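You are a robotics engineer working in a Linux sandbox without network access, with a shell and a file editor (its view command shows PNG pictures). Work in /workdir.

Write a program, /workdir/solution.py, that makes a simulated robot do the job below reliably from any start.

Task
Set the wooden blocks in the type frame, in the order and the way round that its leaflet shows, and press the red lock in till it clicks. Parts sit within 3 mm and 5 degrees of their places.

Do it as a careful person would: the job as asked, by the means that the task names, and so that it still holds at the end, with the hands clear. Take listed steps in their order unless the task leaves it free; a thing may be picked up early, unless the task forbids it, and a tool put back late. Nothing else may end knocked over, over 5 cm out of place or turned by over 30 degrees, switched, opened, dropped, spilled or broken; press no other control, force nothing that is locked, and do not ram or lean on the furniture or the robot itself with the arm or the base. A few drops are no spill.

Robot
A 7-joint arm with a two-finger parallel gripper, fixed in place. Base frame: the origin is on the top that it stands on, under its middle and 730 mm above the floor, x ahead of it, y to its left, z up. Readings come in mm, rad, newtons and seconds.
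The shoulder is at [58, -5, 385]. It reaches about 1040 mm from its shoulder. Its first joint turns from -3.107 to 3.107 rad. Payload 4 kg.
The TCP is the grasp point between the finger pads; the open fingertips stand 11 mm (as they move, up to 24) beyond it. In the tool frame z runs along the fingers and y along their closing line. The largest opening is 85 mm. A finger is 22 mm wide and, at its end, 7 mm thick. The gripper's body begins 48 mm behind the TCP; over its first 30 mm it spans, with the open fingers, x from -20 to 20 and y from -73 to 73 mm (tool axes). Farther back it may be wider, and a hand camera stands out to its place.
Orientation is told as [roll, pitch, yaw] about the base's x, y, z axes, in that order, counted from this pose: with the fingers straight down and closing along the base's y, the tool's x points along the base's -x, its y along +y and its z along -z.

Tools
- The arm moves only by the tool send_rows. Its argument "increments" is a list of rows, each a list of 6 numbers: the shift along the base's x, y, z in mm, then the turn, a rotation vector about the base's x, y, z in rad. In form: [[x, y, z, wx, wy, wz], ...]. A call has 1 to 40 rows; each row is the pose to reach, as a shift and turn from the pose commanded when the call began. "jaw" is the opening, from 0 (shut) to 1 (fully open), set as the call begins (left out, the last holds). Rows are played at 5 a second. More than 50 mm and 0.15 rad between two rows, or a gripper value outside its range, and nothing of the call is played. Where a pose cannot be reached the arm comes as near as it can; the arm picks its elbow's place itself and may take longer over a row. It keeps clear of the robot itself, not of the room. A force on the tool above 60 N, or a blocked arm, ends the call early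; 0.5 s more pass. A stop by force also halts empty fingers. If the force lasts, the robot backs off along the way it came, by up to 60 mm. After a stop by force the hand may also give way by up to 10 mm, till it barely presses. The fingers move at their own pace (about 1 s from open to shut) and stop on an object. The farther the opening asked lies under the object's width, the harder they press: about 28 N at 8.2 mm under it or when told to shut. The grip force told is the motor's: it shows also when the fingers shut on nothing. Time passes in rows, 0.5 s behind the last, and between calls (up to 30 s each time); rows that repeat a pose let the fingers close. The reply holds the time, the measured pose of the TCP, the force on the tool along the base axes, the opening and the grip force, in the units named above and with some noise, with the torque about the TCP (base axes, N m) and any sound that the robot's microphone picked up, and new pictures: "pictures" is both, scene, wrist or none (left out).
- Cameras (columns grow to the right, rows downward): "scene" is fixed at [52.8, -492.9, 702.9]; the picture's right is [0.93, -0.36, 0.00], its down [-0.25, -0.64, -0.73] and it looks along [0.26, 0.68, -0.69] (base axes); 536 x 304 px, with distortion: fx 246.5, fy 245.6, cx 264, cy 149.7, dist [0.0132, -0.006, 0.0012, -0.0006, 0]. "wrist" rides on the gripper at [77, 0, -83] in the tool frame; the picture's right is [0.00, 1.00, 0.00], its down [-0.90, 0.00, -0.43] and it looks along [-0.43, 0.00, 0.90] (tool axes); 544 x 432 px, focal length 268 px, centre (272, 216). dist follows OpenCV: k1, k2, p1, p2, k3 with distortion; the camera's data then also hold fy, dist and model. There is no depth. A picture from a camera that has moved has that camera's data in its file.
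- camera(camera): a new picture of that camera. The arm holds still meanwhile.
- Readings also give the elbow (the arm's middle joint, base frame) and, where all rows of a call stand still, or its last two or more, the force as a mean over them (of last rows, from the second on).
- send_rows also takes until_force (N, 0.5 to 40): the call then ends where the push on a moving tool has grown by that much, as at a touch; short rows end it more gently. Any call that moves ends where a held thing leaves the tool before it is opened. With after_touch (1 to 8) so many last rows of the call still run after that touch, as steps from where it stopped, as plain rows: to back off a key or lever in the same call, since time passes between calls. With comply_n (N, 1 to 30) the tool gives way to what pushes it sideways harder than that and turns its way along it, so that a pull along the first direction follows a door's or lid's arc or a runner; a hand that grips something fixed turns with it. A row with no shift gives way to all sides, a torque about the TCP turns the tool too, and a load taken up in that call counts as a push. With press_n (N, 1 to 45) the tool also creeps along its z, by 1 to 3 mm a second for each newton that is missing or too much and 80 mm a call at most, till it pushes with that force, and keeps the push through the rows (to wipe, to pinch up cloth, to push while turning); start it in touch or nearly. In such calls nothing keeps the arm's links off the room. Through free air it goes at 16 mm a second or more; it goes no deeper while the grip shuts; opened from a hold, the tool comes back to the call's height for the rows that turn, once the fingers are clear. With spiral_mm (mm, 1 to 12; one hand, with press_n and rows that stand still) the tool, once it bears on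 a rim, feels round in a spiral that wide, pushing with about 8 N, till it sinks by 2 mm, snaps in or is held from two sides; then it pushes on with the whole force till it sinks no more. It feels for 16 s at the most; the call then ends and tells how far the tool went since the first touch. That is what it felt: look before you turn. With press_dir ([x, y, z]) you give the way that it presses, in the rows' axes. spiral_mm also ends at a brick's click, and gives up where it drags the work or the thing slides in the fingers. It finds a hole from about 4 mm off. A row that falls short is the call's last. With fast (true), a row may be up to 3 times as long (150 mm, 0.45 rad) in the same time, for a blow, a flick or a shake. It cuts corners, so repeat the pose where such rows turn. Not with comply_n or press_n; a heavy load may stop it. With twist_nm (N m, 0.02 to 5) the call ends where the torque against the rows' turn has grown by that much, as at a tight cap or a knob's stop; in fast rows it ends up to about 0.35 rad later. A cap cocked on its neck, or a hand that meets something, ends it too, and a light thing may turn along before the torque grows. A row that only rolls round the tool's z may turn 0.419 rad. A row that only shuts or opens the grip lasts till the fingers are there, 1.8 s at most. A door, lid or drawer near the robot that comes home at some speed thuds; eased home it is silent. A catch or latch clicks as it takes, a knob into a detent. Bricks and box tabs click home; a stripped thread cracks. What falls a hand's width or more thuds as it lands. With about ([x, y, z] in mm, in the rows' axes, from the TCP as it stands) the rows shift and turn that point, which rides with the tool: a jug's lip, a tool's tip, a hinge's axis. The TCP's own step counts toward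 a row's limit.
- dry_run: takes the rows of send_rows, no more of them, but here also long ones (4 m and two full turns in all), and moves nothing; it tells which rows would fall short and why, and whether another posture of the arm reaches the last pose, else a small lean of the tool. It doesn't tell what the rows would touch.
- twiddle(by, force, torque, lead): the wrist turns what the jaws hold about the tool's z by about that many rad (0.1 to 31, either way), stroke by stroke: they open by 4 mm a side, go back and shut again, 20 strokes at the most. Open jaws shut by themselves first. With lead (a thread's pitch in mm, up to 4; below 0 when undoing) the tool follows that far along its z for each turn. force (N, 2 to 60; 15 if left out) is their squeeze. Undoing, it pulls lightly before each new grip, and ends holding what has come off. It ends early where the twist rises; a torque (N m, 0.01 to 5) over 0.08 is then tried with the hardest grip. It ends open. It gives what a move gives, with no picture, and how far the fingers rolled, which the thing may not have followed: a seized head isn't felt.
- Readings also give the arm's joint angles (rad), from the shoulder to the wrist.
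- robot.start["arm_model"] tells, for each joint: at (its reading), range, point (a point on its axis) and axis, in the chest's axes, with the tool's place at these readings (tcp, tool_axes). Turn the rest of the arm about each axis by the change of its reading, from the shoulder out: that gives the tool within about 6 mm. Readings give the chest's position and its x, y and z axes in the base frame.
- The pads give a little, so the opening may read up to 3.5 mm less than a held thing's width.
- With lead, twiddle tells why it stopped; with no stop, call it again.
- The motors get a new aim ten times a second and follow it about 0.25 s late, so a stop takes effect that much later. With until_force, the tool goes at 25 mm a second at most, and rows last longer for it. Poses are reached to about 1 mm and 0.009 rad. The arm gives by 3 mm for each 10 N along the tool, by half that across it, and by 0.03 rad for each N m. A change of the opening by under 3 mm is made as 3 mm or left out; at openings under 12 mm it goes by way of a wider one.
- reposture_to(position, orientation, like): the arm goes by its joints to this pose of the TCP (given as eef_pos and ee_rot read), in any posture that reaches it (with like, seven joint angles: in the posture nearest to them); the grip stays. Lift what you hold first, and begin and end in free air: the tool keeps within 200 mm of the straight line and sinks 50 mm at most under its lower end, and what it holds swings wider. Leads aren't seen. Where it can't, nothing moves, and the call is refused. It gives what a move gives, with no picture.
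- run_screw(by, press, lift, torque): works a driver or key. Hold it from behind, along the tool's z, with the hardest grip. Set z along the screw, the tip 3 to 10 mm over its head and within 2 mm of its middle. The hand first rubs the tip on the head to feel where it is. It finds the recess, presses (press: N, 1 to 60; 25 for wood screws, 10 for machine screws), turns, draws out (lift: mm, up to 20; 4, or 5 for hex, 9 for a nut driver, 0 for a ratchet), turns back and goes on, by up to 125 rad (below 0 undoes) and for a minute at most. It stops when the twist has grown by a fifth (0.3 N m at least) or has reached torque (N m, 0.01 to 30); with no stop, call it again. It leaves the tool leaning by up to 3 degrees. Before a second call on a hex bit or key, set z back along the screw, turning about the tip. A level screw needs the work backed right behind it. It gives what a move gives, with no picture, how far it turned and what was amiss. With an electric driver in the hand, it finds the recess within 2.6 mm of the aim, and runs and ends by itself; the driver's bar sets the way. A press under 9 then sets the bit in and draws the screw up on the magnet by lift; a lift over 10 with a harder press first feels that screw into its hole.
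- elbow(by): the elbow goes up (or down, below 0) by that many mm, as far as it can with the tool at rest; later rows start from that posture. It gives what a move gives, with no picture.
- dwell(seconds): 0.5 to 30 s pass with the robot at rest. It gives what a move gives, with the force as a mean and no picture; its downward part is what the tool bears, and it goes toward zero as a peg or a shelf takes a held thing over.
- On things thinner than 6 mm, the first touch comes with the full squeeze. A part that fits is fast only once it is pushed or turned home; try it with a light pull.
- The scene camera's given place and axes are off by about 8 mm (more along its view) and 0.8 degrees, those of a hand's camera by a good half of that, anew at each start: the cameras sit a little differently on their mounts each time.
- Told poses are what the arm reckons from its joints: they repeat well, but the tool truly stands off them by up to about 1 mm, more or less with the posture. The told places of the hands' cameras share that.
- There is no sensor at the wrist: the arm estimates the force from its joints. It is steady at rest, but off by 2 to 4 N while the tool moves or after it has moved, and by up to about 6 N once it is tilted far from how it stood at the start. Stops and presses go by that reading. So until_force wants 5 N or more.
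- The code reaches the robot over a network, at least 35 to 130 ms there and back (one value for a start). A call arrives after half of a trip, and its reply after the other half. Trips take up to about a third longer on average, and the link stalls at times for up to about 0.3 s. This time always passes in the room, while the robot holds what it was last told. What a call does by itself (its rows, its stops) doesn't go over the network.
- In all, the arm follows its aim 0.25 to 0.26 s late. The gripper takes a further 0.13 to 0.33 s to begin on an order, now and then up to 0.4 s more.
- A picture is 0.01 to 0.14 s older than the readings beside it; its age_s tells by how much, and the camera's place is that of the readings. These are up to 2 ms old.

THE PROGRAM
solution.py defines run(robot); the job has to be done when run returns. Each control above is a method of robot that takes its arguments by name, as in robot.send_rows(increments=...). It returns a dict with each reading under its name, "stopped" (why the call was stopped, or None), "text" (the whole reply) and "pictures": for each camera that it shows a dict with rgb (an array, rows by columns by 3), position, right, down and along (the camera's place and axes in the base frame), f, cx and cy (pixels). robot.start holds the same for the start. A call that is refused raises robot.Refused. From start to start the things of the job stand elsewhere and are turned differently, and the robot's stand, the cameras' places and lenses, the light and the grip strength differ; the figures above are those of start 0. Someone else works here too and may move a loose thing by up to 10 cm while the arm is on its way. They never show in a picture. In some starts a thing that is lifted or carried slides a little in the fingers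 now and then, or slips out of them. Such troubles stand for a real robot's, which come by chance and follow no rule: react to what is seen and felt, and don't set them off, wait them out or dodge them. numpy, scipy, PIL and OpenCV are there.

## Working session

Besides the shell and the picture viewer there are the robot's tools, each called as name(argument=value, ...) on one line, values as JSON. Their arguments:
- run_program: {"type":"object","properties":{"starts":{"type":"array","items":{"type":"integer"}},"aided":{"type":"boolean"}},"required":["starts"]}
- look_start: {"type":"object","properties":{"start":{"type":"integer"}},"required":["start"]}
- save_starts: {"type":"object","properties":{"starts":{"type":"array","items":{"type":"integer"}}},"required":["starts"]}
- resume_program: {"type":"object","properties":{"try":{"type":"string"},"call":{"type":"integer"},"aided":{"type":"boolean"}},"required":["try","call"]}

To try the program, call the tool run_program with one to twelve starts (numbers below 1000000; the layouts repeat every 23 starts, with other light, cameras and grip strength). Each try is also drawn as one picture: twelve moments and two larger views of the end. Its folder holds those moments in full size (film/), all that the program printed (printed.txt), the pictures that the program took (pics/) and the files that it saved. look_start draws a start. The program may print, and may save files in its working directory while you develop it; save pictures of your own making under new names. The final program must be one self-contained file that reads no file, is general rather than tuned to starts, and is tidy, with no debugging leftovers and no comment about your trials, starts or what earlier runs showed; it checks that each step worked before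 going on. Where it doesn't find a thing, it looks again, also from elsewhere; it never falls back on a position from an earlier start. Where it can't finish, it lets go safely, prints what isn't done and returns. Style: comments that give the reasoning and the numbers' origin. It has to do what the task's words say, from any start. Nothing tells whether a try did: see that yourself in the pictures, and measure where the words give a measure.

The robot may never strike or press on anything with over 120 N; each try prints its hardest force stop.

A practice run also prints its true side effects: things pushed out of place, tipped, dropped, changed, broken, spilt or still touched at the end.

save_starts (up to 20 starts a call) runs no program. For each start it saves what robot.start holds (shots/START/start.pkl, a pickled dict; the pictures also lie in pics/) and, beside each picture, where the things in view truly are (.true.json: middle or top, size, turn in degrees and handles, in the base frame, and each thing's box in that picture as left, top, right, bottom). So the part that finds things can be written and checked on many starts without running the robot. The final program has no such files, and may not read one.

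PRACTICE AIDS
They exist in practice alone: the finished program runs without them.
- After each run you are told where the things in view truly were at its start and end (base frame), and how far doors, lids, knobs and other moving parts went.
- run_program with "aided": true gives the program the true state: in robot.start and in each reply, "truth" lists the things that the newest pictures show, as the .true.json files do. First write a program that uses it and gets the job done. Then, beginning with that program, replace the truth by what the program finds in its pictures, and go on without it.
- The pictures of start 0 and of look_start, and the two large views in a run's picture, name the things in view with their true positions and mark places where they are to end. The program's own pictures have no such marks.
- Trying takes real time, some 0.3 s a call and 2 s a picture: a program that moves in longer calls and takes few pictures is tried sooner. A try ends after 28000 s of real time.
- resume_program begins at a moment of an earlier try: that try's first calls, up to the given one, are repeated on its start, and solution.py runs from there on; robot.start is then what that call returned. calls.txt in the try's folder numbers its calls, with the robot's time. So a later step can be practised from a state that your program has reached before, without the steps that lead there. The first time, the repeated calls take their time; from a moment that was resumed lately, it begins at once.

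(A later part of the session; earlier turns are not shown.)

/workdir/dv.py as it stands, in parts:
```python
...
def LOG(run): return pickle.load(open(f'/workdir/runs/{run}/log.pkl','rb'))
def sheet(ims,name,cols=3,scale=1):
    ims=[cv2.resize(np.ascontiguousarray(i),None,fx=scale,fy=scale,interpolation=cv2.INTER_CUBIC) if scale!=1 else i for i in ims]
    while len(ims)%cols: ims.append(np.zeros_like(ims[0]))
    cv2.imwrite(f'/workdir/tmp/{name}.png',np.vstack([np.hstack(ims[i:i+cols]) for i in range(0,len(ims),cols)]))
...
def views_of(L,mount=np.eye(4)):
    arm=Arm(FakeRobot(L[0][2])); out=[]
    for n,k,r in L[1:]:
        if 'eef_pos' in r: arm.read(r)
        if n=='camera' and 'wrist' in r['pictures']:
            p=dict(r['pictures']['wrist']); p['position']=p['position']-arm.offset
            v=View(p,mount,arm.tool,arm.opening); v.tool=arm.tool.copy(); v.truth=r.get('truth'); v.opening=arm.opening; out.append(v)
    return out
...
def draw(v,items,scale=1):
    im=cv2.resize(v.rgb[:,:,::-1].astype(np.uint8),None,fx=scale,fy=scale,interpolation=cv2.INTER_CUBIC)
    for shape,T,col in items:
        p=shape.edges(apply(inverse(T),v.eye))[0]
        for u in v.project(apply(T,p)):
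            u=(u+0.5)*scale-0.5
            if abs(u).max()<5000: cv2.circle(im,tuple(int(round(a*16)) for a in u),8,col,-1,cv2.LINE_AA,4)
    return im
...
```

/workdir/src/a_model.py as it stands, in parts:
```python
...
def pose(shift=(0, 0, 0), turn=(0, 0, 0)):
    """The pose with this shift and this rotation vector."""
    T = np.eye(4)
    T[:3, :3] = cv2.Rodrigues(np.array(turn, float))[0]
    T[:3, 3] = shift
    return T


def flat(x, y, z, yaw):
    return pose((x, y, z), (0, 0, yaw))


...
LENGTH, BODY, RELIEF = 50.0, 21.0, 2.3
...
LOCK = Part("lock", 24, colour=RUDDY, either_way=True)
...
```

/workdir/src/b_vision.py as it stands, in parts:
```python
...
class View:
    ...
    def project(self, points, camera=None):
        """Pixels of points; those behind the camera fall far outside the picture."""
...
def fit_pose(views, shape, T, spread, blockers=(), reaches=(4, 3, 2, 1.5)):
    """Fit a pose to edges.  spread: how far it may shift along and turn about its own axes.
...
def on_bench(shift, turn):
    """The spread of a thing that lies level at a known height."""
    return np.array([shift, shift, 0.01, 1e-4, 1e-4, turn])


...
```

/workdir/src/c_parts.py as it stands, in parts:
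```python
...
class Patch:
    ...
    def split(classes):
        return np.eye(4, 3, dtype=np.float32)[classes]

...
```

```bash
cd /workdir; grep -A22 "TAKE lock" runs/012_start3/notes.txt | cut -c1-200; echo; grep -A16 "TAKE I" runs/012_start0/notes.txt | cut -c1-200; cat runs/012_start1/notes.txt runs/012_start10/notes.txt; grep -hE "in hand|tight|^frame|^down" runs/012_start[057]/notes.txt | paste - - - - | cut -c1-220
```

```text
TAKE lock axis 1 cost 0.3 64 [ 0.    0.   22.37]
   #116 t=198 16 {'jaw': 0.75} [284.2, 408.7, 74.2] F [0.2, -0.9, 0.8] w 64.0 
   #117 camera
fit lock 1.00 [280.74 403.51   8.4 ] 66.6 1.04
fit leaf 1.00 [257.5  315.59  18.5 ] 179.88 0.0
   in row leaf [ 0.82 -0.48 -0.  ]
TAKE lock axis 1 cost 0.3 64 [ 0.   -0.   22.37]
   #118 t=200 1 {'jaw': 0.75} [281.1, 404.1, 75.2] F [0.1, 0.0, 0.8] w 64.0 
   #119 camera
fit lock 1.00 [281.03 403.57   8.39] 66.75 1.04
fit leaf 0.99 [257.74 315.36  18.5 ] 179.81 0.0
   in row leaf [ 0.59 -0.24  0.  ]
   #120 t=201 1  [281.7, 403.4, 56.6] F [0.3, 0.7, 0.7] w 64.0 
   #121 t=203 9 {'until_force': 8} [280.5, 403.7, 30.9] F [0.8, 0.5, 0.2] w 64.0 
   #122 t=204 1 {'jaw': 0.47} [280.6, 403.5, 31.6] F [0.5, 1.0, 0.9] w 49.9 
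   #123 t=206 4  [280.1, 403.3, 76.4] F [1.5, 0.4, -0.7] w 49.9 
   #124 t=208 9  [220.2, 315.0, 76.3] F [0.8, 1.1, -0.7] w 49.9 
   #125 camera
in hand 1.00 [-0.42  0.34  0.54] [ 0.73 -6.61  1.16]
   tight 0.91 [-0.81  0.13  0.  ] [ 0.04 -0.04  0.06]
frame 0.99 [-0.   -0.44 -0.  ] [-0.    0.   -1.44]
   #126 t=210 5 {'until_force': 8} [220.3, 315.4, 57.6] F [-0.1, 0.4, 0.0] w 49.9 
above [ 2.96  0.18 15.91]
   #127 t=211 3 {'until_force': 8} [223.6, 315.8, 58.0] F [-2.1, 0.4, 0.1] w 49.9 
   #128 t=213 12 {'until_force': 6} [223.4, 314.8, 53.4] F [-0.6, 1.9, 1.4] w 49.9 ["stopped in row 6: the force on the tool changed by as much as was asked; the commanded pose now lies on the row's l
down 0 [-0.3   0.71 11.71]
   #129 t=214 1  [223.5, 316.2, 57.4] F [-0.8, 0.7, -0.3] w 49.9 
   #130 t=216 12 {'until_force': 6} [223.3, 315.2, 53.4] F [-0.8, 1.1, 0.7] w 49.9 ["stopped in row 6: the force on the tool changed by as much as was asked; the commanded pose now lies on the row's l
down 0.7 [-0.13  0.28 11.71]

TAKE I axis 1 cost 7.8 64 [ 4.15  0.   20.24]
   #54 t=117 11 {'jaw': 0.75} [175.6, -31.6, 72.7] F [1.2, -0.9, 4.0] w 64.1 
   #55 camera
fit I 0.95 [173.98 -28.09  10.5 ] 148.08 0.0
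fit drop 0.69 [253.73  21.66  16.9 ] 42.58 1.57
   in row drop [ 1.22 -0.98 -1.6 ]
   #56 t=118 1  [178.4, -30.7, 56.1] F [-1.1, 0.9, 4.1] w 64.1 
   #57 t=121 9 {'until_force': 8} [178.0, -30.7, 30.1] F [1.4, -1.0, 4.6] w 64.1 
   #58 t=122 1 {'jaw': 0.47} [178.1, -30.8, 30.4] F [1.3, -1.2, 5.2] w 49.9 
   #59 t=123 4  [178.7, -31.6, 72.7] F [0.1, 2.4, 2.4] w 49.9 
   #60 t=125 14  [255.9, -70.2, 72.5] F [-1.2, -1.5, 3.8] w 40.0 ['stopped in row 8: the held thing left the tool; the commanded pose is now the measured one']
LOST I
   #61 t=127 4 {'jaw': 1.0} [291.3, -80.8, 170.5] F [-1.1, -0.7, 2.4] w 85.3 
   #62 camera
fit leaf 1.00 [340.61 -24.84  10.5 ] -105.78 0.0
fit P 1.00 [ 299.77 -189.64   10.5 ] -26.88 0.0
fit drop 0.99 [253.24  21.    18.5 ] 44.48 0.0
   #1 t=1 2  [485.4, 308.6, 289.5] F [0.7, 0.1, 1.9] w 85.3 
   #2 t=6 7 {'jaw': 1.0} [480.6, 286.6, 290.2] F [0.1, -1.5, -0.6] w 85.3 
   #3 camera
   #1 t=1 3  [269.0, 420.9, 289.8] F [-1.1, -1.1, 2.0] w 85.2 
in hand 0.99 [-0.72  1.19  0.08] [ -0.21 -10.67   0.8 ]	   tight 0.97 [-0.71  1.2  -0.  ] [-0.03 -0.05  0.05]	frame 0.88 [-0.07 -0.4   0.  ] [0.   0.   2.41]	down 0 [ 1.74  0.16 -0.1 ]
in hand 0.96 [-0.89 -0.06 -0.16] [-1.31 -1.15 -1.07]	   tight 0.96 [-0.73 -0.05 -0.  ] [-0.06 -0.01 -0.05]	frame 0.79 [ 0.  -1.5 -0. ] [ 0.   -0.    2.47]	down 0 [2.75 0.61 0.1 ]
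in hand 0.95 [ 0.47  0.05 -0.02] [  1.39 -11.02  -2.  ]	   tight 0.95 [ 0.31  0.06 -0.  ] [ 0.05 -0.22 -0.08]	frame 0.98 [ 0.05 -1.54 -0.  ] [ 0.   -0.   -0.19]	down 0 [2.67 0.29 0.6 ]
in hand 0.91 [ 0.21 -0.8  -1.4 ] [-3.14 -2.05 -0.04]	   tight 0.85 [ 0.19  0.11 -0.01] [-0.05  0.01  0.03]	in hand 1.00 [-0.56  0.19 -0.33] [ -0.22 -29.98  -0.2 ]	   tight 0.94 [-0.48  0.17  0.  ] [ 0.01 -0.08 -0.01]
frame 0.98 [ 0.   -0.06  0.  ] [-0.    0.    0.18]	down 0 [ 2.56  0.21 -0.1 ]	in hand 0.95 [-0.28  0.36 -0.48] [ -1.   -34.01  -0.62]	   tight 0.90 [-0.09  0.34 -0.  ] [-0.04 -0.06 -0.02]
frame 0.93 [ 0.   -0.19  0.  ] [-0.    0.    0.09]	down 0 [ 2.53 -0.1   0.1 ]	in hand 0.92 [-0.29 -0.11  0.28] [-0.09  2.68 -0.33]	   tight 0.95 [-0.09 -0.1   0.01] [-0.01  0.03 -0.01]
frame 0.96 [ 0.02 -0.14  0.  ] [-0.   -0.    0.07]	down 0 [2.42 0.02 0.01]	in hand 0.94 [-1.08  0.03 -0.15] [ -0.45 -22.    -0.3 ]	   tight 0.94 [-1.14 -0.03 -0.  ] [-0.01 -0.06 -0.01]
frame 0.93 [ 0.02 -0.26 -0.  ] [ 0.   -0.    0.37]	down 0 [ 3.1  -0.35  0.15]	in hand 0.30 [-0.24 -0.25  1.68] [  0.18 -11.71   0.03]	   tight 0.28 [-0.24 -0.66  0.  ] [ 0.07 -0.02 -0.02]
in hand 0.93 [-0.11  0.13  0.58] [ 1.07 -4.39  1.18]	   tight 0.91 [-0.49  0.08  0.01] [ 0.06 -0.08  0.06]	frame 0.97 [ 0.   -0.07  0.  ] [-0.   -0.    0.93]	down 0 [2.37 0.1  0.11]
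in hand 0.89 [0.01 0.57 0.26] [ 0.36 -7.59 -0.5 ]	   tight 0.90 [-0.22  0.55  0.01] [ 0.03 -0.12 -0.01]	frame 0.93 [-0.17 -0.08 -0.  ] [ 0.   -0.    1.49]	down 0 [ 2.74  0.29 -0.1 ]
in hand 0.80 [ 0.12  0.16 -0.43] [ -2.44 -12.71  -0.25]	   tight 0.71 [-0.02  0.45 -0.  ] [-0.04 -0.06 -0.06]	in hand 0.93 [0.12 0.25 0.42] [  1.31 -13.7    0.87]	   tight 0.90 [-0.12  0.22  0.  ] [ 0.06 -0.07  0.06]
frame 0.80 [-0.51 -0.26  0.  ] [-0.   -0.    0.62]	down 0 [3.41 0.35 0.41]	in hand 1.00 [-0.67  0.47 -1.03] [ 0.77 23.24  0.84]	   tight 0.67 [ 0.37  0.2  -0.  ] [0.03 0.05 0.03]
frame 0.78 [-0.53 -0.29  0.  ] [ 0.   -0.    1.08]	down 0 [0.25 0.1  5.3 ]	in hand 0.93 [-0.77  0.86 -0.97] [ -0.52 -14.15  -0.56]	   tight 0.95 [-0.21  0.71 -0.  ] [-0.   -0.01 -0.02]
frame 0.97 [-0.    0.25  0.  ] [-0.    0.    1.15]	down 0 [ 2.77 -0.35  0.3 ]	in hand 0.97 [-0.41 -0.08 -0.13] [ 0.16 30.76 -1.14]	   tight 0.92 [-0.22 -0.03  0.  ] [-0.01  0.11 -0.02]
frame 0.88 [-0.13 -0.29 -0.  ] [ 0.  -0.   1.5]	down 0 [ 1.9  -0.38 -0.3 ]	in hand 0.93 [ 0.48 -0.27  0.51] [ 0.01 -0.34  0.11]	   tight 0.88 [ 0.78 -0.32  0.01] [ 0.01 -0.04  0.01]
frame 0.92 [0.   0.03 0.  ] [ 0.   -0.    0.64]	down 0 [ 3.43 -0.33 -0.09]	in hand 0.93 [-1.04  0.63 -1.23] [  0.93 -17.24   0.88]	   tight 0.78 [-0.63  0.83 -0.  ] [ 0.03 -0.05  0.03]
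frame 0.93 [-0.    0.13  0.  ] [-0.   -0.   -0.08]	down 0 [ 2.03  0.01 -0.1 ]	in hand 0.90 [-0.06  0.4   0.46] [-0.2  -1.89 -0.28]	   tight 0.87 [-0.32  0.34  0.  ] [-0.01 -0.04 -0.01]
frame 0.89 [-0.    0.04  0.  ] [-0.  -0.   0.6]	down 0 [ 2.9  -0.17  0.2 ]	in hand 0.92 [-0.48 -0.19  0.14] [-4.53  4.39  1.24]	   tight 0.88 [-0.5  -0.28  0.01] [-0.24  0.04  0.1 ]
in hand 0.95 [0.1  0.45 0.47] [ 0.48 -4.42  0.3 ]	   tight 0.90 [-0.21  0.39  0.  ] [ 0.02 -0.07  0.03]	frame 0.90 [0.17 0.12 0.  ] [-0.   -0.    0.18]	down 0 [ 2.48 -0.45  0.2 ]
in hand 0.83 [-0.7  -0.93  0.06] [  1.72 -13.83  -0.19]	   tight 0.82 [-0.71 -0.98  0.  ] [ 0.07 -0.06 -0.07]	in hand 0.93 [0.7  0.04 0.54] [  0.18 -19.76   0.35]	   tight 0.90 [ 0.24 -0.11  0.  ] [ 0.01 -0.12  0.01]
frame 0.86 [-0.5  -0.06  0.  ] [-0.   -0.    0.64]	down 0 [ 2.72 -0.05  0.  ]	in hand 1.00 [ 1.56 -0.85 -1.19] [ 0.43 36.23 -0.68]	   tight 0.80 [ 0.92 -0.9  -0.  ] [ 0.    0.05 -0.01]
frame 0.74 [-0.32  0.3   0.  ] [-0.   -0.   -0.04]	down 0 [-0.15  0.41  1.29]		
```

```bash
cd /workdir; cat >> dv.py <<'E'
def pics(run,idx,name='a',cols=3,scale=1):
    L=LOG(run); sheet([L[i][2]['pictures']['wrist']['rgb'][:,:,::-1] for i in idx],name,cols,scale)
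def cams(run): return [i for i,(n,k,r) in enumerate(LOG(run)) if n=='camera']
E
python3 -c "
from dv import *
a=LOG('012_start0'); b=LOG('012_start3'); ca=cams('012_start0'); cb=cams('012_start3'); print(ca,cb[-3:])
sheet([x[i][2]['pictures']['wrist']['rgb'][:,:,::-1] for x,i in ((a,ca[-9]),(a,ca[-8]),(b,cb[-1]))],'a')
for i in ca[-9:-7]: print([t for t in a[i][2]['truth'] if ' i ' in t['name']])
print([t for t in b[cb[-1]][2]['truth'] if 'lock' in t['name']])
"
```

```text
[3, 5, 7, 9, 11, 13, 19, 25, 27, 33, 39, 41, 47, 53, 55, 62, 64, 66, 68, 70, 72, 74, 76] [117, 119, 125]
[{'name': 'letter i block', 'centre': [174.0, -27.0, 12.0], 'size': [19.0, 50.0, 23.0], 'yaw': 149.0, 'tilt': 0, 'foot_top_z': [0.0, 23.0]}]
[{'name': 'letter i block', 'centre': [223.0, -48.0, 10.0], 'size': [19.0, 50.0, 23.0], 'yaw': -122.0, 'tilt': 90, 'foot_top_z': [0.0, 19.0]}]
[{'name': 'drop block', 'centre': [456.0, 315.0, 20.0], 'size': [27.0, 50.0, 23.0], 'yaw': -180.0, 'tilt': 0, 'foot_top_z': [8.0, 31.0]}, {'name': 'letter t block', 'centre': [427.0, 315.0, 20.0], 'size': [31.0, 50.0, 23.0], 'yaw': -180.0, 'tilt': 0, 'foot_top_z': [8.0, 31.0]}, {'name': 'letter n block', 'centre': [391.0, 315.0, 20.0], 'size': [40.0, 50.0, 23.0], 'yaw': 0.0, 'tilt': 0, 'foot_top_z': [8.0, 31.0]}, {'name': 'letter i block', 'centre': [362.0, 315.0, 20.0], 'size': [19.0, 50.0, 23.0], 'yaw': 0.0, 'tilt': 0, 'foot_top_z': [8.0, 31.0]}, {'name': 'letter r block', 'centre': [334.0, 315.0, 20.0], 'size': [37.0, 50.0, 23.0], 'yaw': -180.0, 'tilt': 0, 'foot_top_z': [8.0, 31.0]}, {'name': 'letter p block', 'centre': [298.0, 315.0, 20.0], 'size': [34.0, 50.0, 23.0], 'yaw': -180.0, 'tilt': 0, 'foot_top_z': [8.0, 31.0]}, {'name': 'leaf block', 'centre': [258.0, 315.0, 20.0], 'size': [44.0, 50.0, 23.0], 'yaw': 180.0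, 'tilt': 0, 'foot_top_z': [8.0, 31.0]}, {'name': 'red lock', 'centre': [222.0, 315.0, 55.0], 'size': [24.0, 50.0, 21.0], 'yaw': 0.0, 'tilt': 1, 'foot_top_z': [44.0, 66.0]}]
```

View /workdir/tmp/a.png

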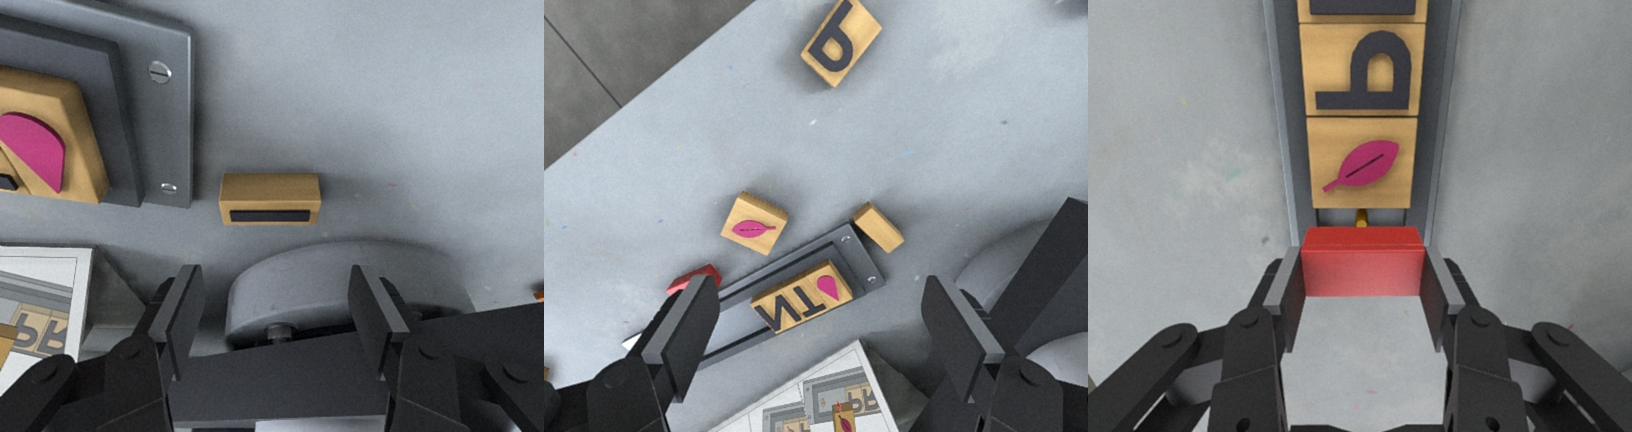

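```bash
cd /workdir; cat > t8.py <<'E'
from dv import *
import re
def mount_of(run):
    l=[x for x in open(f'runs/{run}/notes.txt') if x.startswith('fit_all')][-1]
    g=[np.array(a.split(),float) for a in re.findall(r'\[([-\d\. ]+)\]',l)]
    return pose(g[0],g[1]/1e3), flat(*g[2],0,np.radians(float(l.split(']')[3].split()[0])))
if __name__=='__main__':
  ims=[]
  for run in ('012_start3','012_start5','012_start7','011_start9'):
    L=LOG(run); m,F=mount_of(run); V=views_of(L,m)
    vs=[v for v in V if any('lock' in t['name'] for t in v.truth)][-3:]
    for v in vs[:2]:
        t=[t for t in v.truth if 'lock' in t['name']][0]
        T=flat(*t['centre'][:2],BODY/2 if t['centre'][2]<12 else t['centre'][2],np.radians(t['yaw']))
        T,sup=fit_pose([v],LOCK,T,on_bench(3,.1))
        im=draw(v,[(LOCK,T,(0,255,0))],3); c=v.project(T[:3,3])*3
        ims.append(cv2.getRectSubPix(im,(420,300),tuple(map(float,c))))
  sheet(ims,'a',4)
E
python3 t8.py
```

```text
(no output)
```

View /workdir/tmp/a.png

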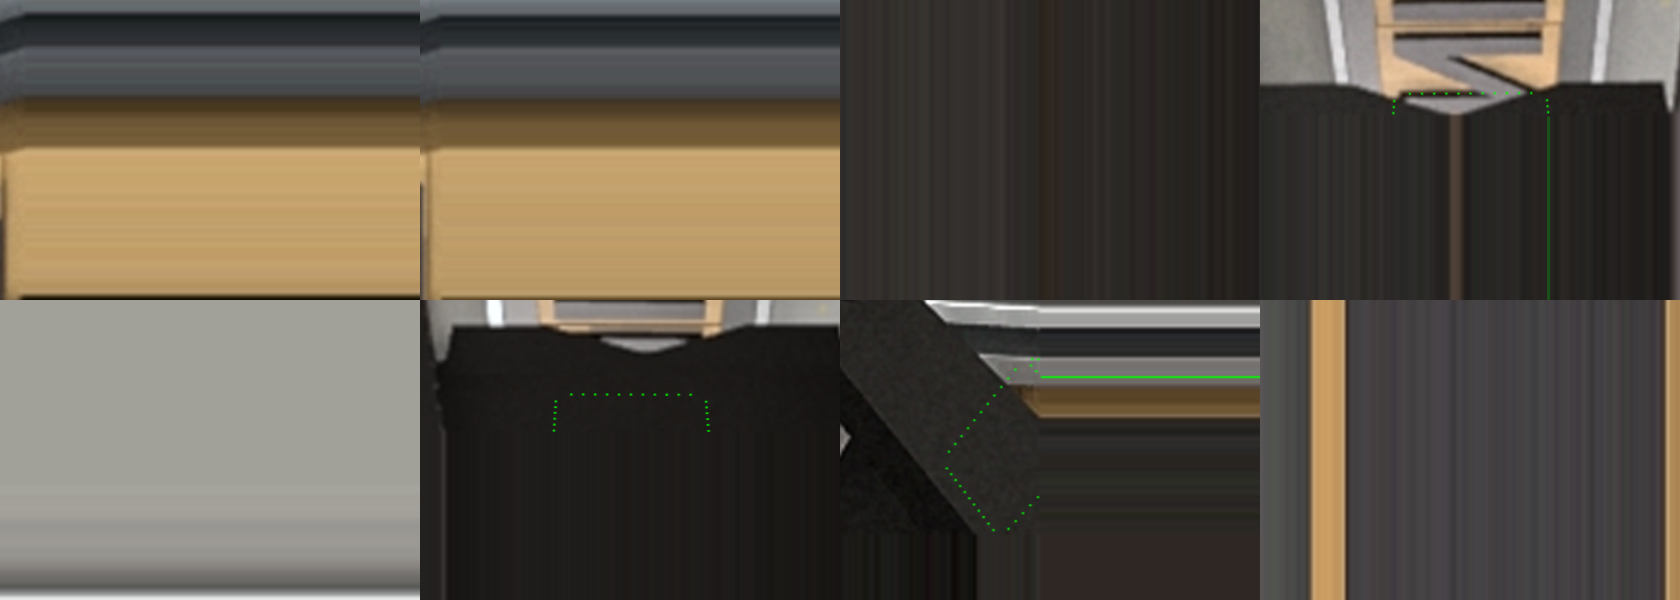

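```bash
cd /workdir; ls; wc -l src/*.py shim.py dv.py; cat src/a_model.py
```

```text
__pycache__
build.sh
cal.py
cal2.py
cal3.py
dev.py
dv.py
lib0.py
pics
runs
shim.py
shots
solution.py
src
start0
t1.py
t2.py
t3.py
t4.py
t5.py
t6.py
t7.py
t8.py
tmp
  286 src/a_model.py
  278 src/b_vision.py
  186 src/c_parts.py
  129 src/d_arm.py
  186 src/e_plan.py
  341 src/f_job.py
   24 shim.py
   40 dv.py
 1470 total
"""Set the wood type in its frame as the leaflet shows, and press the red lock home.

The leaflet reads "set mirror-wise, from the left": drop, T, N, I, R, P, leaf, all
upright when the frame's brass pin is on the right, and last the lock, onto the pin.

The program finds the frame, calibrates the hand camera on it, and then takes part
after part: look, grip by the two ends, measure how it sits in the fingers, lower it
into the channel by feel, slide it up to its neighbour, look again.  A part that can't
go straight in (out of the wrist's range, hemmed in, tumbled) is first set down afresh.

Lengths are mm, angles rad, forces N.  A pose is a 4 x 4 matrix in the base frame.
"""
import copy
import functools
import itertools

import cv2
import numpy as np
from scipy.spatial.transform import Rotation

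# ---------------------------------------------------------------- poses

X, Y, Z = np.eye(3)


def pose(shift=(0, 0, 0), turn=(0, 0, 0)):
    """The pose with this shift and this rotation vector."""
    T = np.eye(4)
    T[:3, :3] = cv2.Rodrigues(np.array(turn, float))[0]
    T[:3, 3] = shift
    return T


def flat(x, y, z, yaw):
    return pose((x, y, z), (0, 0, yaw))


def inverse(T):
    out = np.eye(4)
    out[:3, :3] = T[:3, :3].T
    out[:3, 3] = -T[:3, 3] @ T[:3, :3]
    return out


def apply(T, points):
    return np.asarray(points, float) @ T[:3, :3].T + T[:3, 3]


def shifted(T, by):
    out = T.copy()
    out[:3, 3] += by
    return out


def turn_of(T):
    return Rotation.from_matrix(T[:3, :3]).as_rotvec()


def yaw_of(T):
    return np.arctan2(T[1, 0], T[0, 0])


def tilt_of(T):
    return np.arccos(np.clip(T[2, 2], -1, 1))


def wrap(angle):
    return (angle + np.pi) % (2 * np.pi) - np.pi


def gap(A, B):
    """Distance and angle between two poses."""
    return np.linalg.norm(A[:3, 3] - B[:3, 3]), np.linalg.norm(turn_of(inverse(A) @ B))


def unit(v):
    return v / (np.linalg.norm(v, axis=-1, keepdims=True) + 1e-12)


CUBE = np.array(list(itertools.product((-1, 1), repeat=3)), float)


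class Box:
    """A cuboid between two corners given in the axes of a pose."""

    def __init__(self, T, low, high):
        self.into = inverse(T @ pose(np.add(low, high) / 2))
        self.half = np.subtract(high, low) / 2

    def distance(self, points):
        """Signed distance of points from the surface, below 0 inside."""
        x, y, z = d = np.abs(self.into[:3, :3] @ points.T + self.into[:3, 3:]) - self.half[:, None]
        return np.sqrt((np.maximum(d, 0) ** 2).sum(0)) + np.minimum(np.maximum(np.maximum(x, y), z), 0)

    def hides(self, eye, points):
        """Which points lie behind the box, seen from the eye (slab test)."""
        start = apply(self.into, eye)
        way = apply(self.into, points) - start + 1e-9
        a, b = (-self.half - start) / way, (self.half - start) / way
        enter, leave = np.minimum(a, b).max(1), np.maximum(a, b).min(1)
        return (enter < leave) & (enter < 0.99) & (leave > 0)


class Post:
    """An upright cylinder on the bench."""

    def __init__(self, x, y, radius, top):
        self.x, self.y, self.radius, self.top = x, y, radius, top

    def distance(self, points):
        return np.maximum(np.hypot(points[:, 0] - self.x, points[:, 1] - self.y) - self.radius,
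                          points[:, 2] - self.top)


# ---------------------------------------------------------------- the things of the job
# Sizes are those of the things themselves: outlines measured in calibrated hand-camera
# pictures, heights by touch.  A part's origin is its middle; x runs along the row
# toward the pin, y toward the top of the letter, z out of the printing face.

LENGTH, BODY, RELIEF = 50.0, 21.0, 2.3
NEUTRAL, WOOD, RUDDY, UNKNOWN = range(4)        # colour classes; ruddy is pink or red


def arc(x, y, radius, start, end, n=7):
    a = np.radians(np.linspace(start, end, n))
    return list(zip(x + radius * np.cos(a), y + radius * np.sin(a)))


def along_outline(outline, spacing):
    """Points on a closed polygon's sides, clear of its corners, and the sides' directions."""
    points, ways = [], []
    for a, b in zip(outline, np.roll(outline, -1, axis=0)):
        n = max(1, int(np.linalg.norm(b - a) / spacing))
        points += [a + (b - a) * (i + 1) / (n + 1) for i in range(n)]
        ways += [unit(b - a)] * n
    return np.array(points), np.array(ways)


class Part:
    """A block or the lock.  The glyph is its outline (anticlockwise), then any hole (clockwise)."""

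    def __init__(self, name, width, glyph=(), ink=UNKNOWN, colour=WOOD, either_way=False):
        self.name, self.width, self.ink, self.colour = name, width, ink, colour
        self.either_way = either_way            # the same after half a turn
        self.half = np.array([width, LENGTH, BODY]) / 2
        self.corners = CUBE * self.half
        self.glyph = [np.c_[g, np.full(len(g), BODY / 2)] for g in glyph]

    def box(self, T):
        return Box(T, -self.half, self.half + (RELIEF if self.glyph else 0) * Z)

    def edges(self, eye):
        """The edges seen from the eye: points, directions, and the brighter side if it is known."""
        points, ways, brighter = [], [], []
        steps = np.linspace(-0.8, 0.8, 11)[:, None]
        for axis, s, t in itertools.product(range(3), (-1, 1), (-1, 1)):
            way, a, b = np.roll(np.eye(3), -axis, axis=0) * [[1], [s], [t]]
            middle = (a + b) * self.half
            low, high = sorted(unit(eye - middle) @ n for n in (a, b))
            # A face seen at a grazing angle has two edges too close to tell apart.
            if high > 0.15 and not 0 < low < 0.15:
                points.append(middle + steps * way * self.half)
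                ways.append(np.tile(way, (len(steps), 1)))
                brighter.append(np.zeros((len(steps), 3)))
        if unit(eye)[2] > 0.3:
            for outline in self.glyph:
                p, w = along_outline(outline, 3.0)
                # The relief's walls are inked: where they show, the ink ends at their foot.
                p[np.sum(np.cross(w, Z) * (eye - p), axis=1) < 0, 2] += RELIEF
                points.append(p)
                ways.append(w)
                brighter.append(np.cross(w, Z))
        return np.vstack(points), np.vstack(ways), np.vstack(brighter)


BLOCKS = [
    Part("drop", 27, [[(0, 19)] + arc(0, -8, 9.6, 159, 381, 10)], ink=RUDDY),
    Part("T", 31, [[(13, 20), (-13, 20), (-13, 12.5), (-3.75, 12.5), (-3.75, -20), (3.75, -20),
                    (3.75, 12.5), (13, 12.5)]]),
    Part("N", 40, [[(17.5, 20), (10.3, 20), (-10, -7.2), (-10, 20), (-17.5, 20), (-17.5, -20),
                    (-10.3, -20), (10, 7.2), (10, -20), (17.5, -20)]], either_way=True),
    Part("I", 19, [[(3.75, 20), (-3.75, 20), (-3.75, -20), (3.75, -20)]], either_way=True),
    Part("R", 37, [[(16, 20)] + arc(-3.5, 7.5, 12.5, 90, 264)
                   + [(-15.2, -20), (-7.2, -20), (2.8, -5), (8.5, -5), (8.5, -20), (16, -20)],
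                   [(8.5, 2.5)] + arc(-3.5, 7.5, 5, 270, 90, 5) + [(8.5, 12.5)]]),
    Part("P", 34, [[(14.5, 20)] + arc(-2, 7.5, 12.5, 90, 270) + [(7, -5), (7, -20), (14.5, -20)],
                   [(7, 2.5)] + arc(-2, 7.5, 5, 270, 90, 5) + [(7, 12.5)]]),
    Part("leaf", 44, [[(-10.5, 17.6), (-12.4, 10.5), (-11.9, 4.3), (-9.3, -2), (-4.6, -7),
                       (1, -10.5), (6.3, -11.6), (10.8, -19.3), (12.8, -17.7), (8.4, -9.5),
                       (9.4, -2.6), (8.3, 3.7), (5.4, 9.3), (0.4, 14.3), (-5.3, 17.1)]], ink=RUDDY),
]
LOCK = Part("lock", 24, colour=RUDDY, either_way=True)
PARTS = BLOCKS + [LOCK]

# The frame: origin on the bench under its middle, x toward the pin, y toward the leaflet.
FLOOR, RIM = 8.0, 18.0                          # heights of the channel's floor and of its rim
INNER, OUTER, PLATE = (129.4, 25.5), (141.4, 37.5), (163.4, 43.5)       # half sizes
PIN_X, PIN_TOP = 117.0, 21.0


class FrameShape:
    """The frame's edges, with the way the brightness steps across each."""

    @staticmethod
    def edges(eye):
        points, ways, brighter = [], [], []
        for (a, b), facing in ((INNER, -1), (OUTER, 1)):
            p, w = along_outline(np.array([(a, b, RIM), (-a, b, RIM), (-a, -b, RIM), (a, -b, RIM)]),
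                                 4.0)
            normal = np.cross(w, Z) * facing
            slant = np.sum(unit(eye - p) * normal, axis=1)
            # The rim's top is darker than the plate, and its walls are darker still.  A wall
            # under 1.5 pixels wide (of 268 to the radian) is lost in the blur.
            wide = slant * (RIM - FLOOR) / np.linalg.norm(eye - p, axis=1) > 1.5 / 268
            for chosen, drop, sign in ((slant < 0, 0, 1), (wide, 0, -1), (wide, RIM - FLOOR, 1)):
                points.append(p[chosen] - drop * Z)
                ways.append(w[chosen])
                brighter.append(normal[chosen] * sign)
        return np.vstack(points), np.vstack(ways), np.vstack(brighter)

    @staticmethod
    def boxes(T):
        (a, b), (c, d) = INNER, OUTER
        return [Box(T, (-c, b, 0), (c, d, RIM)), Box(T, (-c, -d, 0), (c, -b, RIM)),
                Box(T, (a, -d, 0), (c, d, RIM)), Box(T, (-c, -d, 0), (-a, d, RIM)),
                Box(T, (-PLATE[0], -PLATE[1], 0), (*PLATE, FLOOR))]


class Leaflet:
    """A 420 x 297 sheet on a stand.  Origin in the middle of its foot, y the way it leans."""

    SLOPE = pose(turn=np.radians(63) * X)

    @classmethod
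    def edges(cls, eye):
        p, w = along_outline(np.array([(210, 0, 0), (210, 297, 0), (-210, 297, 0), (-210, 0, 0.0)]), 8)
        return apply(cls.SLOPE, p), apply(cls.SLOPE, w), apply(cls.SLOPE, np.cross(Z, w))

    @classmethod
    def box(cls, T):
        """The sheet and the stand behind it, 2 mm larger for the fit's error."""
        return Box(T @ cls.SLOPE, (-212, -2, -175), (212, 299, 2))


# ---------------------------------------------------------------- the hand

FINGER = 11.0                                   # half a finger's width
CAMERA = np.array([77.0, 0.0, -83.0])


def tip_reach(opening):
    """How far the fingertips stand beyond the TCP: they swing on an arc (felt on the bench)."""
    return np.interp(opening, (0, 17, 34, 51, 68, 85), (24.0, 24.3, 23.1, 21.0, 17.0, 11.0))


def loft(spacing, a, b):
    """Points filling the solid between two rectangles, each (x from, to, y from, to, z)."""
    a, b, points = np.array(a, float), np.array(b, float), []

    def between(low, high):
        return np.linspace(low, high, int(np.ceil(abs(high - low) / spacing)) + 1)

    for z in between(a[4], b[4]):
        x0, x1, y0, y1, _ = a + (b - a) * (z - a[4]) / (b[4] - a[4])
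        points += itertools.product(between(x0, x1), between(y0, y1), [z])
    return np.array(points)


def finger_pieces(opening):
    """The convex pieces of both fingers, as points in tool axes."""
    h, tip = opening / 2, tip_reach(opening)
    knuckle = (-20, 20, 5, max(h + 31, 68), -52)
    pieces = [loft(5.5, (-FINGER, FINGER, h, h + 7.5, tip), (-FINGER, FINGER, h, h + 7.5, tip - 39)),
              loft(8, (-7.5, 7.5, h + 7, h + 12, tip - 6), (-8, 8, h + 7, h + 19, tip - 36)),
              loft(14, (-19, 19, h - 3, h + 22, tip - 38), knuckle),
              loft(20, knuckle, (-20, 20, 0, 73, -78))]
    return pieces + [p * (1, -1, 1) for p in pieces]


@functools.lru_cache(maxsize=None)
def hand_points(opening):
    """The fingers, the palm, the wrist up to its bend, and the camera."""
    return np.vstack(finger_pieces(opening) + [
        loft(25, (-38, 38, -45, 45, -78), (-45, 45, -45, 45, -160)),
        loft(45, (-45, 45, -45, 45, -160), (-50, 50, -60, 60, -330)),
        loft(20, (55, 100, -48, 48, -72), (40, 100, -48, 48, -115))])
```

```bash
cd /workdir; cat src/b_vision.py
```

```text
# ---------------------------------------------------------------- pictures

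def sample(image, uv, how=cv2.INTER_LINEAR, outside=0):
    """The image at pixel positions given as an array (rows, columns, 2)."""
    return cv2.remap(image, uv.astype(np.float32), None, how, borderValue=outside)


def fill(image, polygons, value):
    cv2.fillPoly(image, [np.round(p * 16).astype(np.int32) for p in polygons], value, shift=4)


def hull(uv):
    return cv2.convexHull(uv.astype(np.float32))[:, 0]


def colour_classes(rgb):
    """Sort pixels into neutral, wood and ruddy by their ratios of red to green and to blue."""
    log = np.log(cv2.GaussianBlur(rgb, (0, 0), 0.6) + 12)
    rb, rg = log[..., 0] - log[..., 2], log[..., 0] - log[..., 1]
    # The bench is grey, so the pale pixels tell this camera's colour cast.
    pale = (np.abs(rb) < 0.35) & (np.abs(rg) < 0.2) & (log[..., 1] >= np.median(log[..., 1]))
    if pale.any():
        rb, rg = rb - np.median(rb[pale]), rg - np.median(rg[pale])
    # Log ratios (rb, rg) are about: wood (0.75, 0.22), pink (0.5, 1.0), red (1.2, 1.1).
    # The limits lie near half way from grey, where a blurred edge has its middle.
    classes = np.full(rb.shape, NEUTRAL, np.uint8)
    classes[rb > 0.33] = WOOD
    classes[(rg > 0.25) & (rg > 0.2 + 0.4 * rb)] = RUDDY
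    return classes


class View:
    """A picture and where it was taken from."""

    def __init__(self, picture, mount=np.eye(4), tool=None, opening=None):
        axes = np.array([picture[k] for k in ("right", "down", "along")], float).T
        self.told = pose(picture["position"], Rotation.from_matrix(axes).as_rotvec())
        self.pose = self.told @ mount
        self.focal = np.array([picture["f"], picture.get("fy", picture["f"])])
        self.centre = np.array([picture["cx"], picture["cy"]]) - 0.5    # to pixel middles
        self.k1 = picture["dist"][0] if "dist" in picture else 0.0      # the other terms are tiny
        self.rgb = np.asarray(picture["rgb"], np.float32)
        self.grey = np.log(self.rgb.mean(axis=2) + 12)
        self.open = np.zeros(self.grey.shape, np.uint8)                 # 1 where the room shows
        self.open[3:-3, 3:-3] = 1
        if tool is not None:
            for piece in finger_pieces(opening):
                fill(self.open, [hull(self.project(apply(tool, piece)))], 0)
            self.open = cv2.erode(self.open, np.ones((5, 5), np.uint8))
        self.screens = []                                               # boxes that block the sight
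        self.classes = np.where(self.open, colour_classes(self.rgb), UNKNOWN).astype(np.uint8)

    @property
    def eye(self):
        return self.pose[:3, 3]

    def project(self, points, camera=None):
        """Pixels of points; those behind the camera fall far outside the picture."""
        camera = self.pose if camera is None else camera
        p = (points - camera[:3, 3]) @ camera[:3, :3]
        xy = np.clip(p[..., :2] / np.maximum(p[..., 2:], 1.0), -4, 4)
        xy = np.where(p[..., 2:] > 1.0, xy, 4.0)
        if self.k1:
            xy = xy * (1 + self.k1 * np.sum(xy ** 2, axis=-1, keepdims=True))
        return xy * self.focal + self.centre

    def on_level(self, uv, z):
        """Where a pixel's ray meets the level z (hand camera, which has no distortion)."""
        ray = self.pose[:3, :3] @ np.append((uv - self.centre) / self.focal, 1)
        return self.eye + ray * (z - self.eye[2]) / min(ray[2], -1e-3)

    def shows(self, points, blockers=()):
        seen = sample(self.open, self.project(points)[None], cv2.INTER_NEAREST)[0] > 0
        for box in (*self.screens, *blockers):
            seen &= ~box.hides(self.eye, points)
        return seen

    def from_above(self, T, xs, ys):
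        """Log brightness and visibility on a grid in the plane z = 0 of a pose."""
        grid = np.stack(np.broadcast_arrays(xs[None, :], ys[:, None], 0.0), axis=-1)
        uv = self.project(apply(T, grid))
        return sample(self.grey, uv), sample(self.open, uv, cv2.INTER_NEAREST)


# ---------------------------------------------------------------- fitting a shape to its edges

def find_edges(view, shape, T, reach, blockers=()):
    """Seek a shape's edges within reach pixels of where the pose T puts them.

    Gives the points found (in the shape's axes), their pixels, the edges' normals in the
    picture, and how many points should have been visible.
    """
    points, ways, brighter = shape.edges(apply(inverse(T), view.eye))
    world = apply(T, points)
    seen = view.shows(world, blockers)
    if not seen.any():
        return np.zeros((0, 3)), np.zeros((0, 2)), np.zeros((0, 2)), 0
    points = points[seen]
    uv = view.project(world[seen])
    way = unit(view.project(apply(T, points + ways[seen])) - uv)
    normal = way[:, ::-1] * (-1, 1)
    steps = np.arange(-reach - 1, reach + 1.01, 0.5)
    line = uv[:, None] + steps[None, :, None] * normal[:, None]
    profile = sum(sample(view.rgb, line + side * way[:, None], cv2.INTER_CUBIC)
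                  for side in (-1.2, 0, 1.2)) / 3
    slope = profile[:, 2:] - profile[:, :-2]
    toward = view.project(apply(T, points + brighter[seen])) - uv
    signed = slope.sum(axis=2) * np.sign(np.sum(toward * normal, axis=1))[:, None] / np.sqrt(3)
    slope = np.where(brighter[seen].any(axis=1)[:, None], signed, np.linalg.norm(slope, axis=2))
    before, here, after, steps = slope[:, :-2], slope[:, 1:-1], slope[:, 2:], steps[2:-2]
    # Peaks of 6 grey levels a pixel stand out from the grain; of those, near ones are preferred.
    merit = np.where((here >= before) & (here >= after) & (here > 6),
                     here * np.exp(-(steps / reach) ** 2), 0)
    at = np.arange(len(uv)), merit.argmax(axis=1)
    offset = steps[at[1]] + 0.25 * (before[at] - after[at]) / np.minimum(
        before[at] - 2 * here[at] + after[at], -1e-6)
    found = merit[at] > 0
    return points[found], (uv + offset[:, None] * normal)[found], normal[found], len(uv)


def solve(misfit, x, spread, scale):
    """One robust Gauss-Newton round for the pixel misfits; x is expected within +-spread of 0."""
    r = misfit(x)
    J = np.array([(misfit(x + 1e-5 * e) - r) / 1e-5 for e in np.eye(len(x))]).T
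    prior, step = np.diag(1 / np.square(spread)), np.zeros(len(x))
    weight = np.ones(len(r))
    for _ in range(8):
        step = -np.linalg.solve(J.T @ (J * weight[:, None]) + prior, J.T @ (weight * r) + prior @ x)
        weight = 1 / (1 + ((r + J @ step) / scale) ** 2)
    return x + step, r + J @ step


def fit_pose(views, shape, T, spread, blockers=(), reaches=(4, 3, 2, 1.5)):
    """Fit a pose to edges.  spread: how far it may shift along and turn about its own axes.

    Gives the pose and the share of the visible edge points that lie within a pixel of it.
    """
    x, support = np.zeros(6), 0.0
    for reach in reaches:
        found = [find_edges(v, shape, T @ pose(x[:3], x[3:]), reach, blockers) for v in views]
        if sum(len(f[0]) for f in found) < 15:
            return T, 0.0

        def misfit(x):
            moved = T @ pose(x[:3], x[3:])
            return np.concatenate([np.sum((v.project(apply(moved, p)) - uv) * n, axis=1)
                                   for v, (p, uv, n, _) in zip(views, found)])

        x, rest = solve(misfit, x, spread, reach / 4)
        support = np.sum(np.abs(rest) < 1) / sum(f[3] for f in found)
    return T @ pose(x[:3], x[3:]), support


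def on_bench(shift, turn):
    """The spread of a thing that lies level at a known height."""
    return np.array([shift, shift, 0.01, 1e-4, 1e-4, turn])


# ---------------------------------------------------------------- finding the frame

def spot_frame(view):
    """The likeliest place of the frame in one picture, and a score up to 1.

    Seen from above, the rim is a closed dark line with brighter ground on both sides.
    """
    pitch = 2.5
    axis = np.arange(-800, 801, pitch)
    grey, visible = view.from_above(pose((0, 0, RIM)), axis, axis)
    grey = np.where(visible, cv2.GaussianBlur(grey, (0, 0), 0.7), np.nan).astype(np.float32)
    # The frame has to lie where the arm can work in it.
    radius = np.hypot(axis[None, :], axis[:, None])
    long, short = (int(round((i + o) / 2 / pitch)) for i, o in zip(INNER, OUTER))
    middle = (len(axis) - 1) / 2
    best = (-1.0, None)
    for degrees in np.arange(0, 180, 2.5):
        spin = cv2.getRotationMatrix2D((middle, middle), degrees, 1)
        image = cv2.warpAffine(grey, spin, grey.shape, borderValue=np.nan)
        sides = []
        for across, apart, size in ((0, short, (2 * long, 1)), (1, long, (1, 2 * short))):
            flank = np.minimum(np.roll(image, 6, across), np.roll(image, -6, across))
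            # Capped, so that a long faint line counts for more than a short black one.
            line = cv2.blur(np.nan_to_num(np.clip((flank - image) / 0.2, -1, 1)), size)
            sides.append([np.roll(line, s * apart, across) for s in (-1, 1)])
        score = 0.7 * np.minimum(*sides[0]) + 0.15 * (sides[1][0] + sides[1][1])
        score[(radius < 200) | (radius > 650)] = -1
        row, column = np.unravel_index(score.argmax(), score.shape)
        if score[row, column] > best[0]:
            T = pose(turn=np.radians(degrees) * Z) @ pose((axis[column], axis[row], 0))
            best = (score[row, column], T)
    return best


def snap(views, shape, T, along, across):
    """Slide a shape over calibrated views, by up to so many mm, to where its edges agree best."""
    for dx, dy, step, turn in ((along, across, 2.0, 0.015), (3, 3, 1.0, 0.004)):
        shifts = np.array([(x, y, 0) for x in np.arange(-dx, dx + 0.1, step)
                           for y in np.arange(-dy, dy + 0.1, step)])
        yaws = turn * np.arange(-4, 5)
        score = np.zeros((len(yaws), len(shifts)))
        for view in views:
            points, _, brighter = shape.edges(apply(inverse(T), view.eye))
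            seen = view.shows(apply(T, points))
            if not seen.any():
                continue
            points, brighter = points[seen], brighter[seen]
            up = unit(view.project(apply(T, points + brighter)) - view.project(apply(T, points)))
            grey = cv2.GaussianBlur(view.grey, (0, 0), 0.8)
            for row, yaw in zip(score, yaws):
                uv = view.project(apply(T, apply(pose(turn=yaw * Z), points) + shifts[:, None]))
                row += np.clip(sample(grey, uv + up) - sample(grey, uv - up), -0.2, 0.2).sum(1)
        i, j = np.unravel_index(score.argmax(), score.shape)
        T = T @ pose(shifts[j], yaws[i] * Z)
    return T


def calibrate(views, things, mount, reaches, guesses=None):
    """Fit the camera's true seat on the hand, and the poses of things on the bench, to the views.

    guesses[view, thing] is where that view alone puts the thing; if given, only those count.
    Gives the correction to the told camera pose, the poses, and the share of edges that fit.
    """
    x = np.r_[mount[:3, 3], turn_of(mount), np.zeros(3 * len(things))]
    # The seat is told to be off by about 5 mm and 0.5 degrees.
    spread = np.array([5, 5, 5, 0.01, 0.01, 0.01] + [20, 20, 0.2] * len(things))

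    def unpack(x):
        return pose(x[:3], x[3:6]), {thing: T @ flat(dx, dy, 0, yaw) for (thing, T), (dx, dy, yaw)
                                     in zip(things.items(), x[6:].reshape(-1, 3))}

    def misfit(x):
        mount, poses = unpack(x)
        return np.concatenate([np.sum((v.project(apply(poses[thing], p), v.told @ mount) - uv) * n, 1)
                               for (v, thing), (p, uv, n, _) in found.items()])

    for reach in reaches:
        near = guesses or {(v, thing): T for v in views for thing, T in unpack(x)[1].items()}
        found = {key: find_edges(*key, T, reach) for key, T in near.items()}
        x, rest = solve(misfit, x, spread, reach / 4)
        if not guesses:
            for view in views:
                view.pose = view.told @ unpack(x)[0]
    for view in views:
        view.pose = view.told @ unpack(x)[0]
    return *unpack(x), np.sum(np.abs(rest) < 1) / max(1, sum(f[3] for f in found.values()))


def brass_at(views, point):
    """How much of a 4 mm patch round a point is yellow, as the mean over the views that show it."""
    patch = point + np.array([(x, y, 0) for x in (-2, 0, 2) for y in (-2, 0, 2)])
    shares = [np.mean(sample(v.classes, v.project(patch)[None], cv2.INTER_NEAREST) == WOOD)
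              for v in views if v.shows(patch).all()]
    return np.mean(shares) if shares else 0.0


def find_leaflet(views, frame):
    """The middle of the leaflet's foot (x along it, y toward the wall).

    It is a straight step from the grey bench up to white paper, 420 long, behind the frame.
    """
    pitch = 2.0
    xs, ys = np.arange(-500, 501, pitch), np.arange(44, 341, pitch)
    best = (-np.inf, None)
    for yaw in np.radians(np.arange(-24, 25, 1.5)):
        T = frame @ pose(turn=yaw * Z)
        total, count = 0, 0
        for view in views:
            grey, visible = view.from_above(T, xs, ys)
            seen = visible[4:] & visible[:-4]
            total = total + np.clip((grey[4:] - grey[:-4]) / 0.25, -1, 1) * seen
            count = count + seen
        score = cv2.blur((total / np.maximum(count, 1)).astype(np.float32), (int(420 / pitch), 1),
                         borderType=cv2.BORDER_CONSTANT)
        row, column = np.unravel_index(score.argmax(), score.shape)
        if score[row, column] > best[0]:
            best = (score[row, column], T @ pose((xs[column], ys[row + 2], 0)))
    return snap(views, Leaflet, best[1], 50, 4)
```

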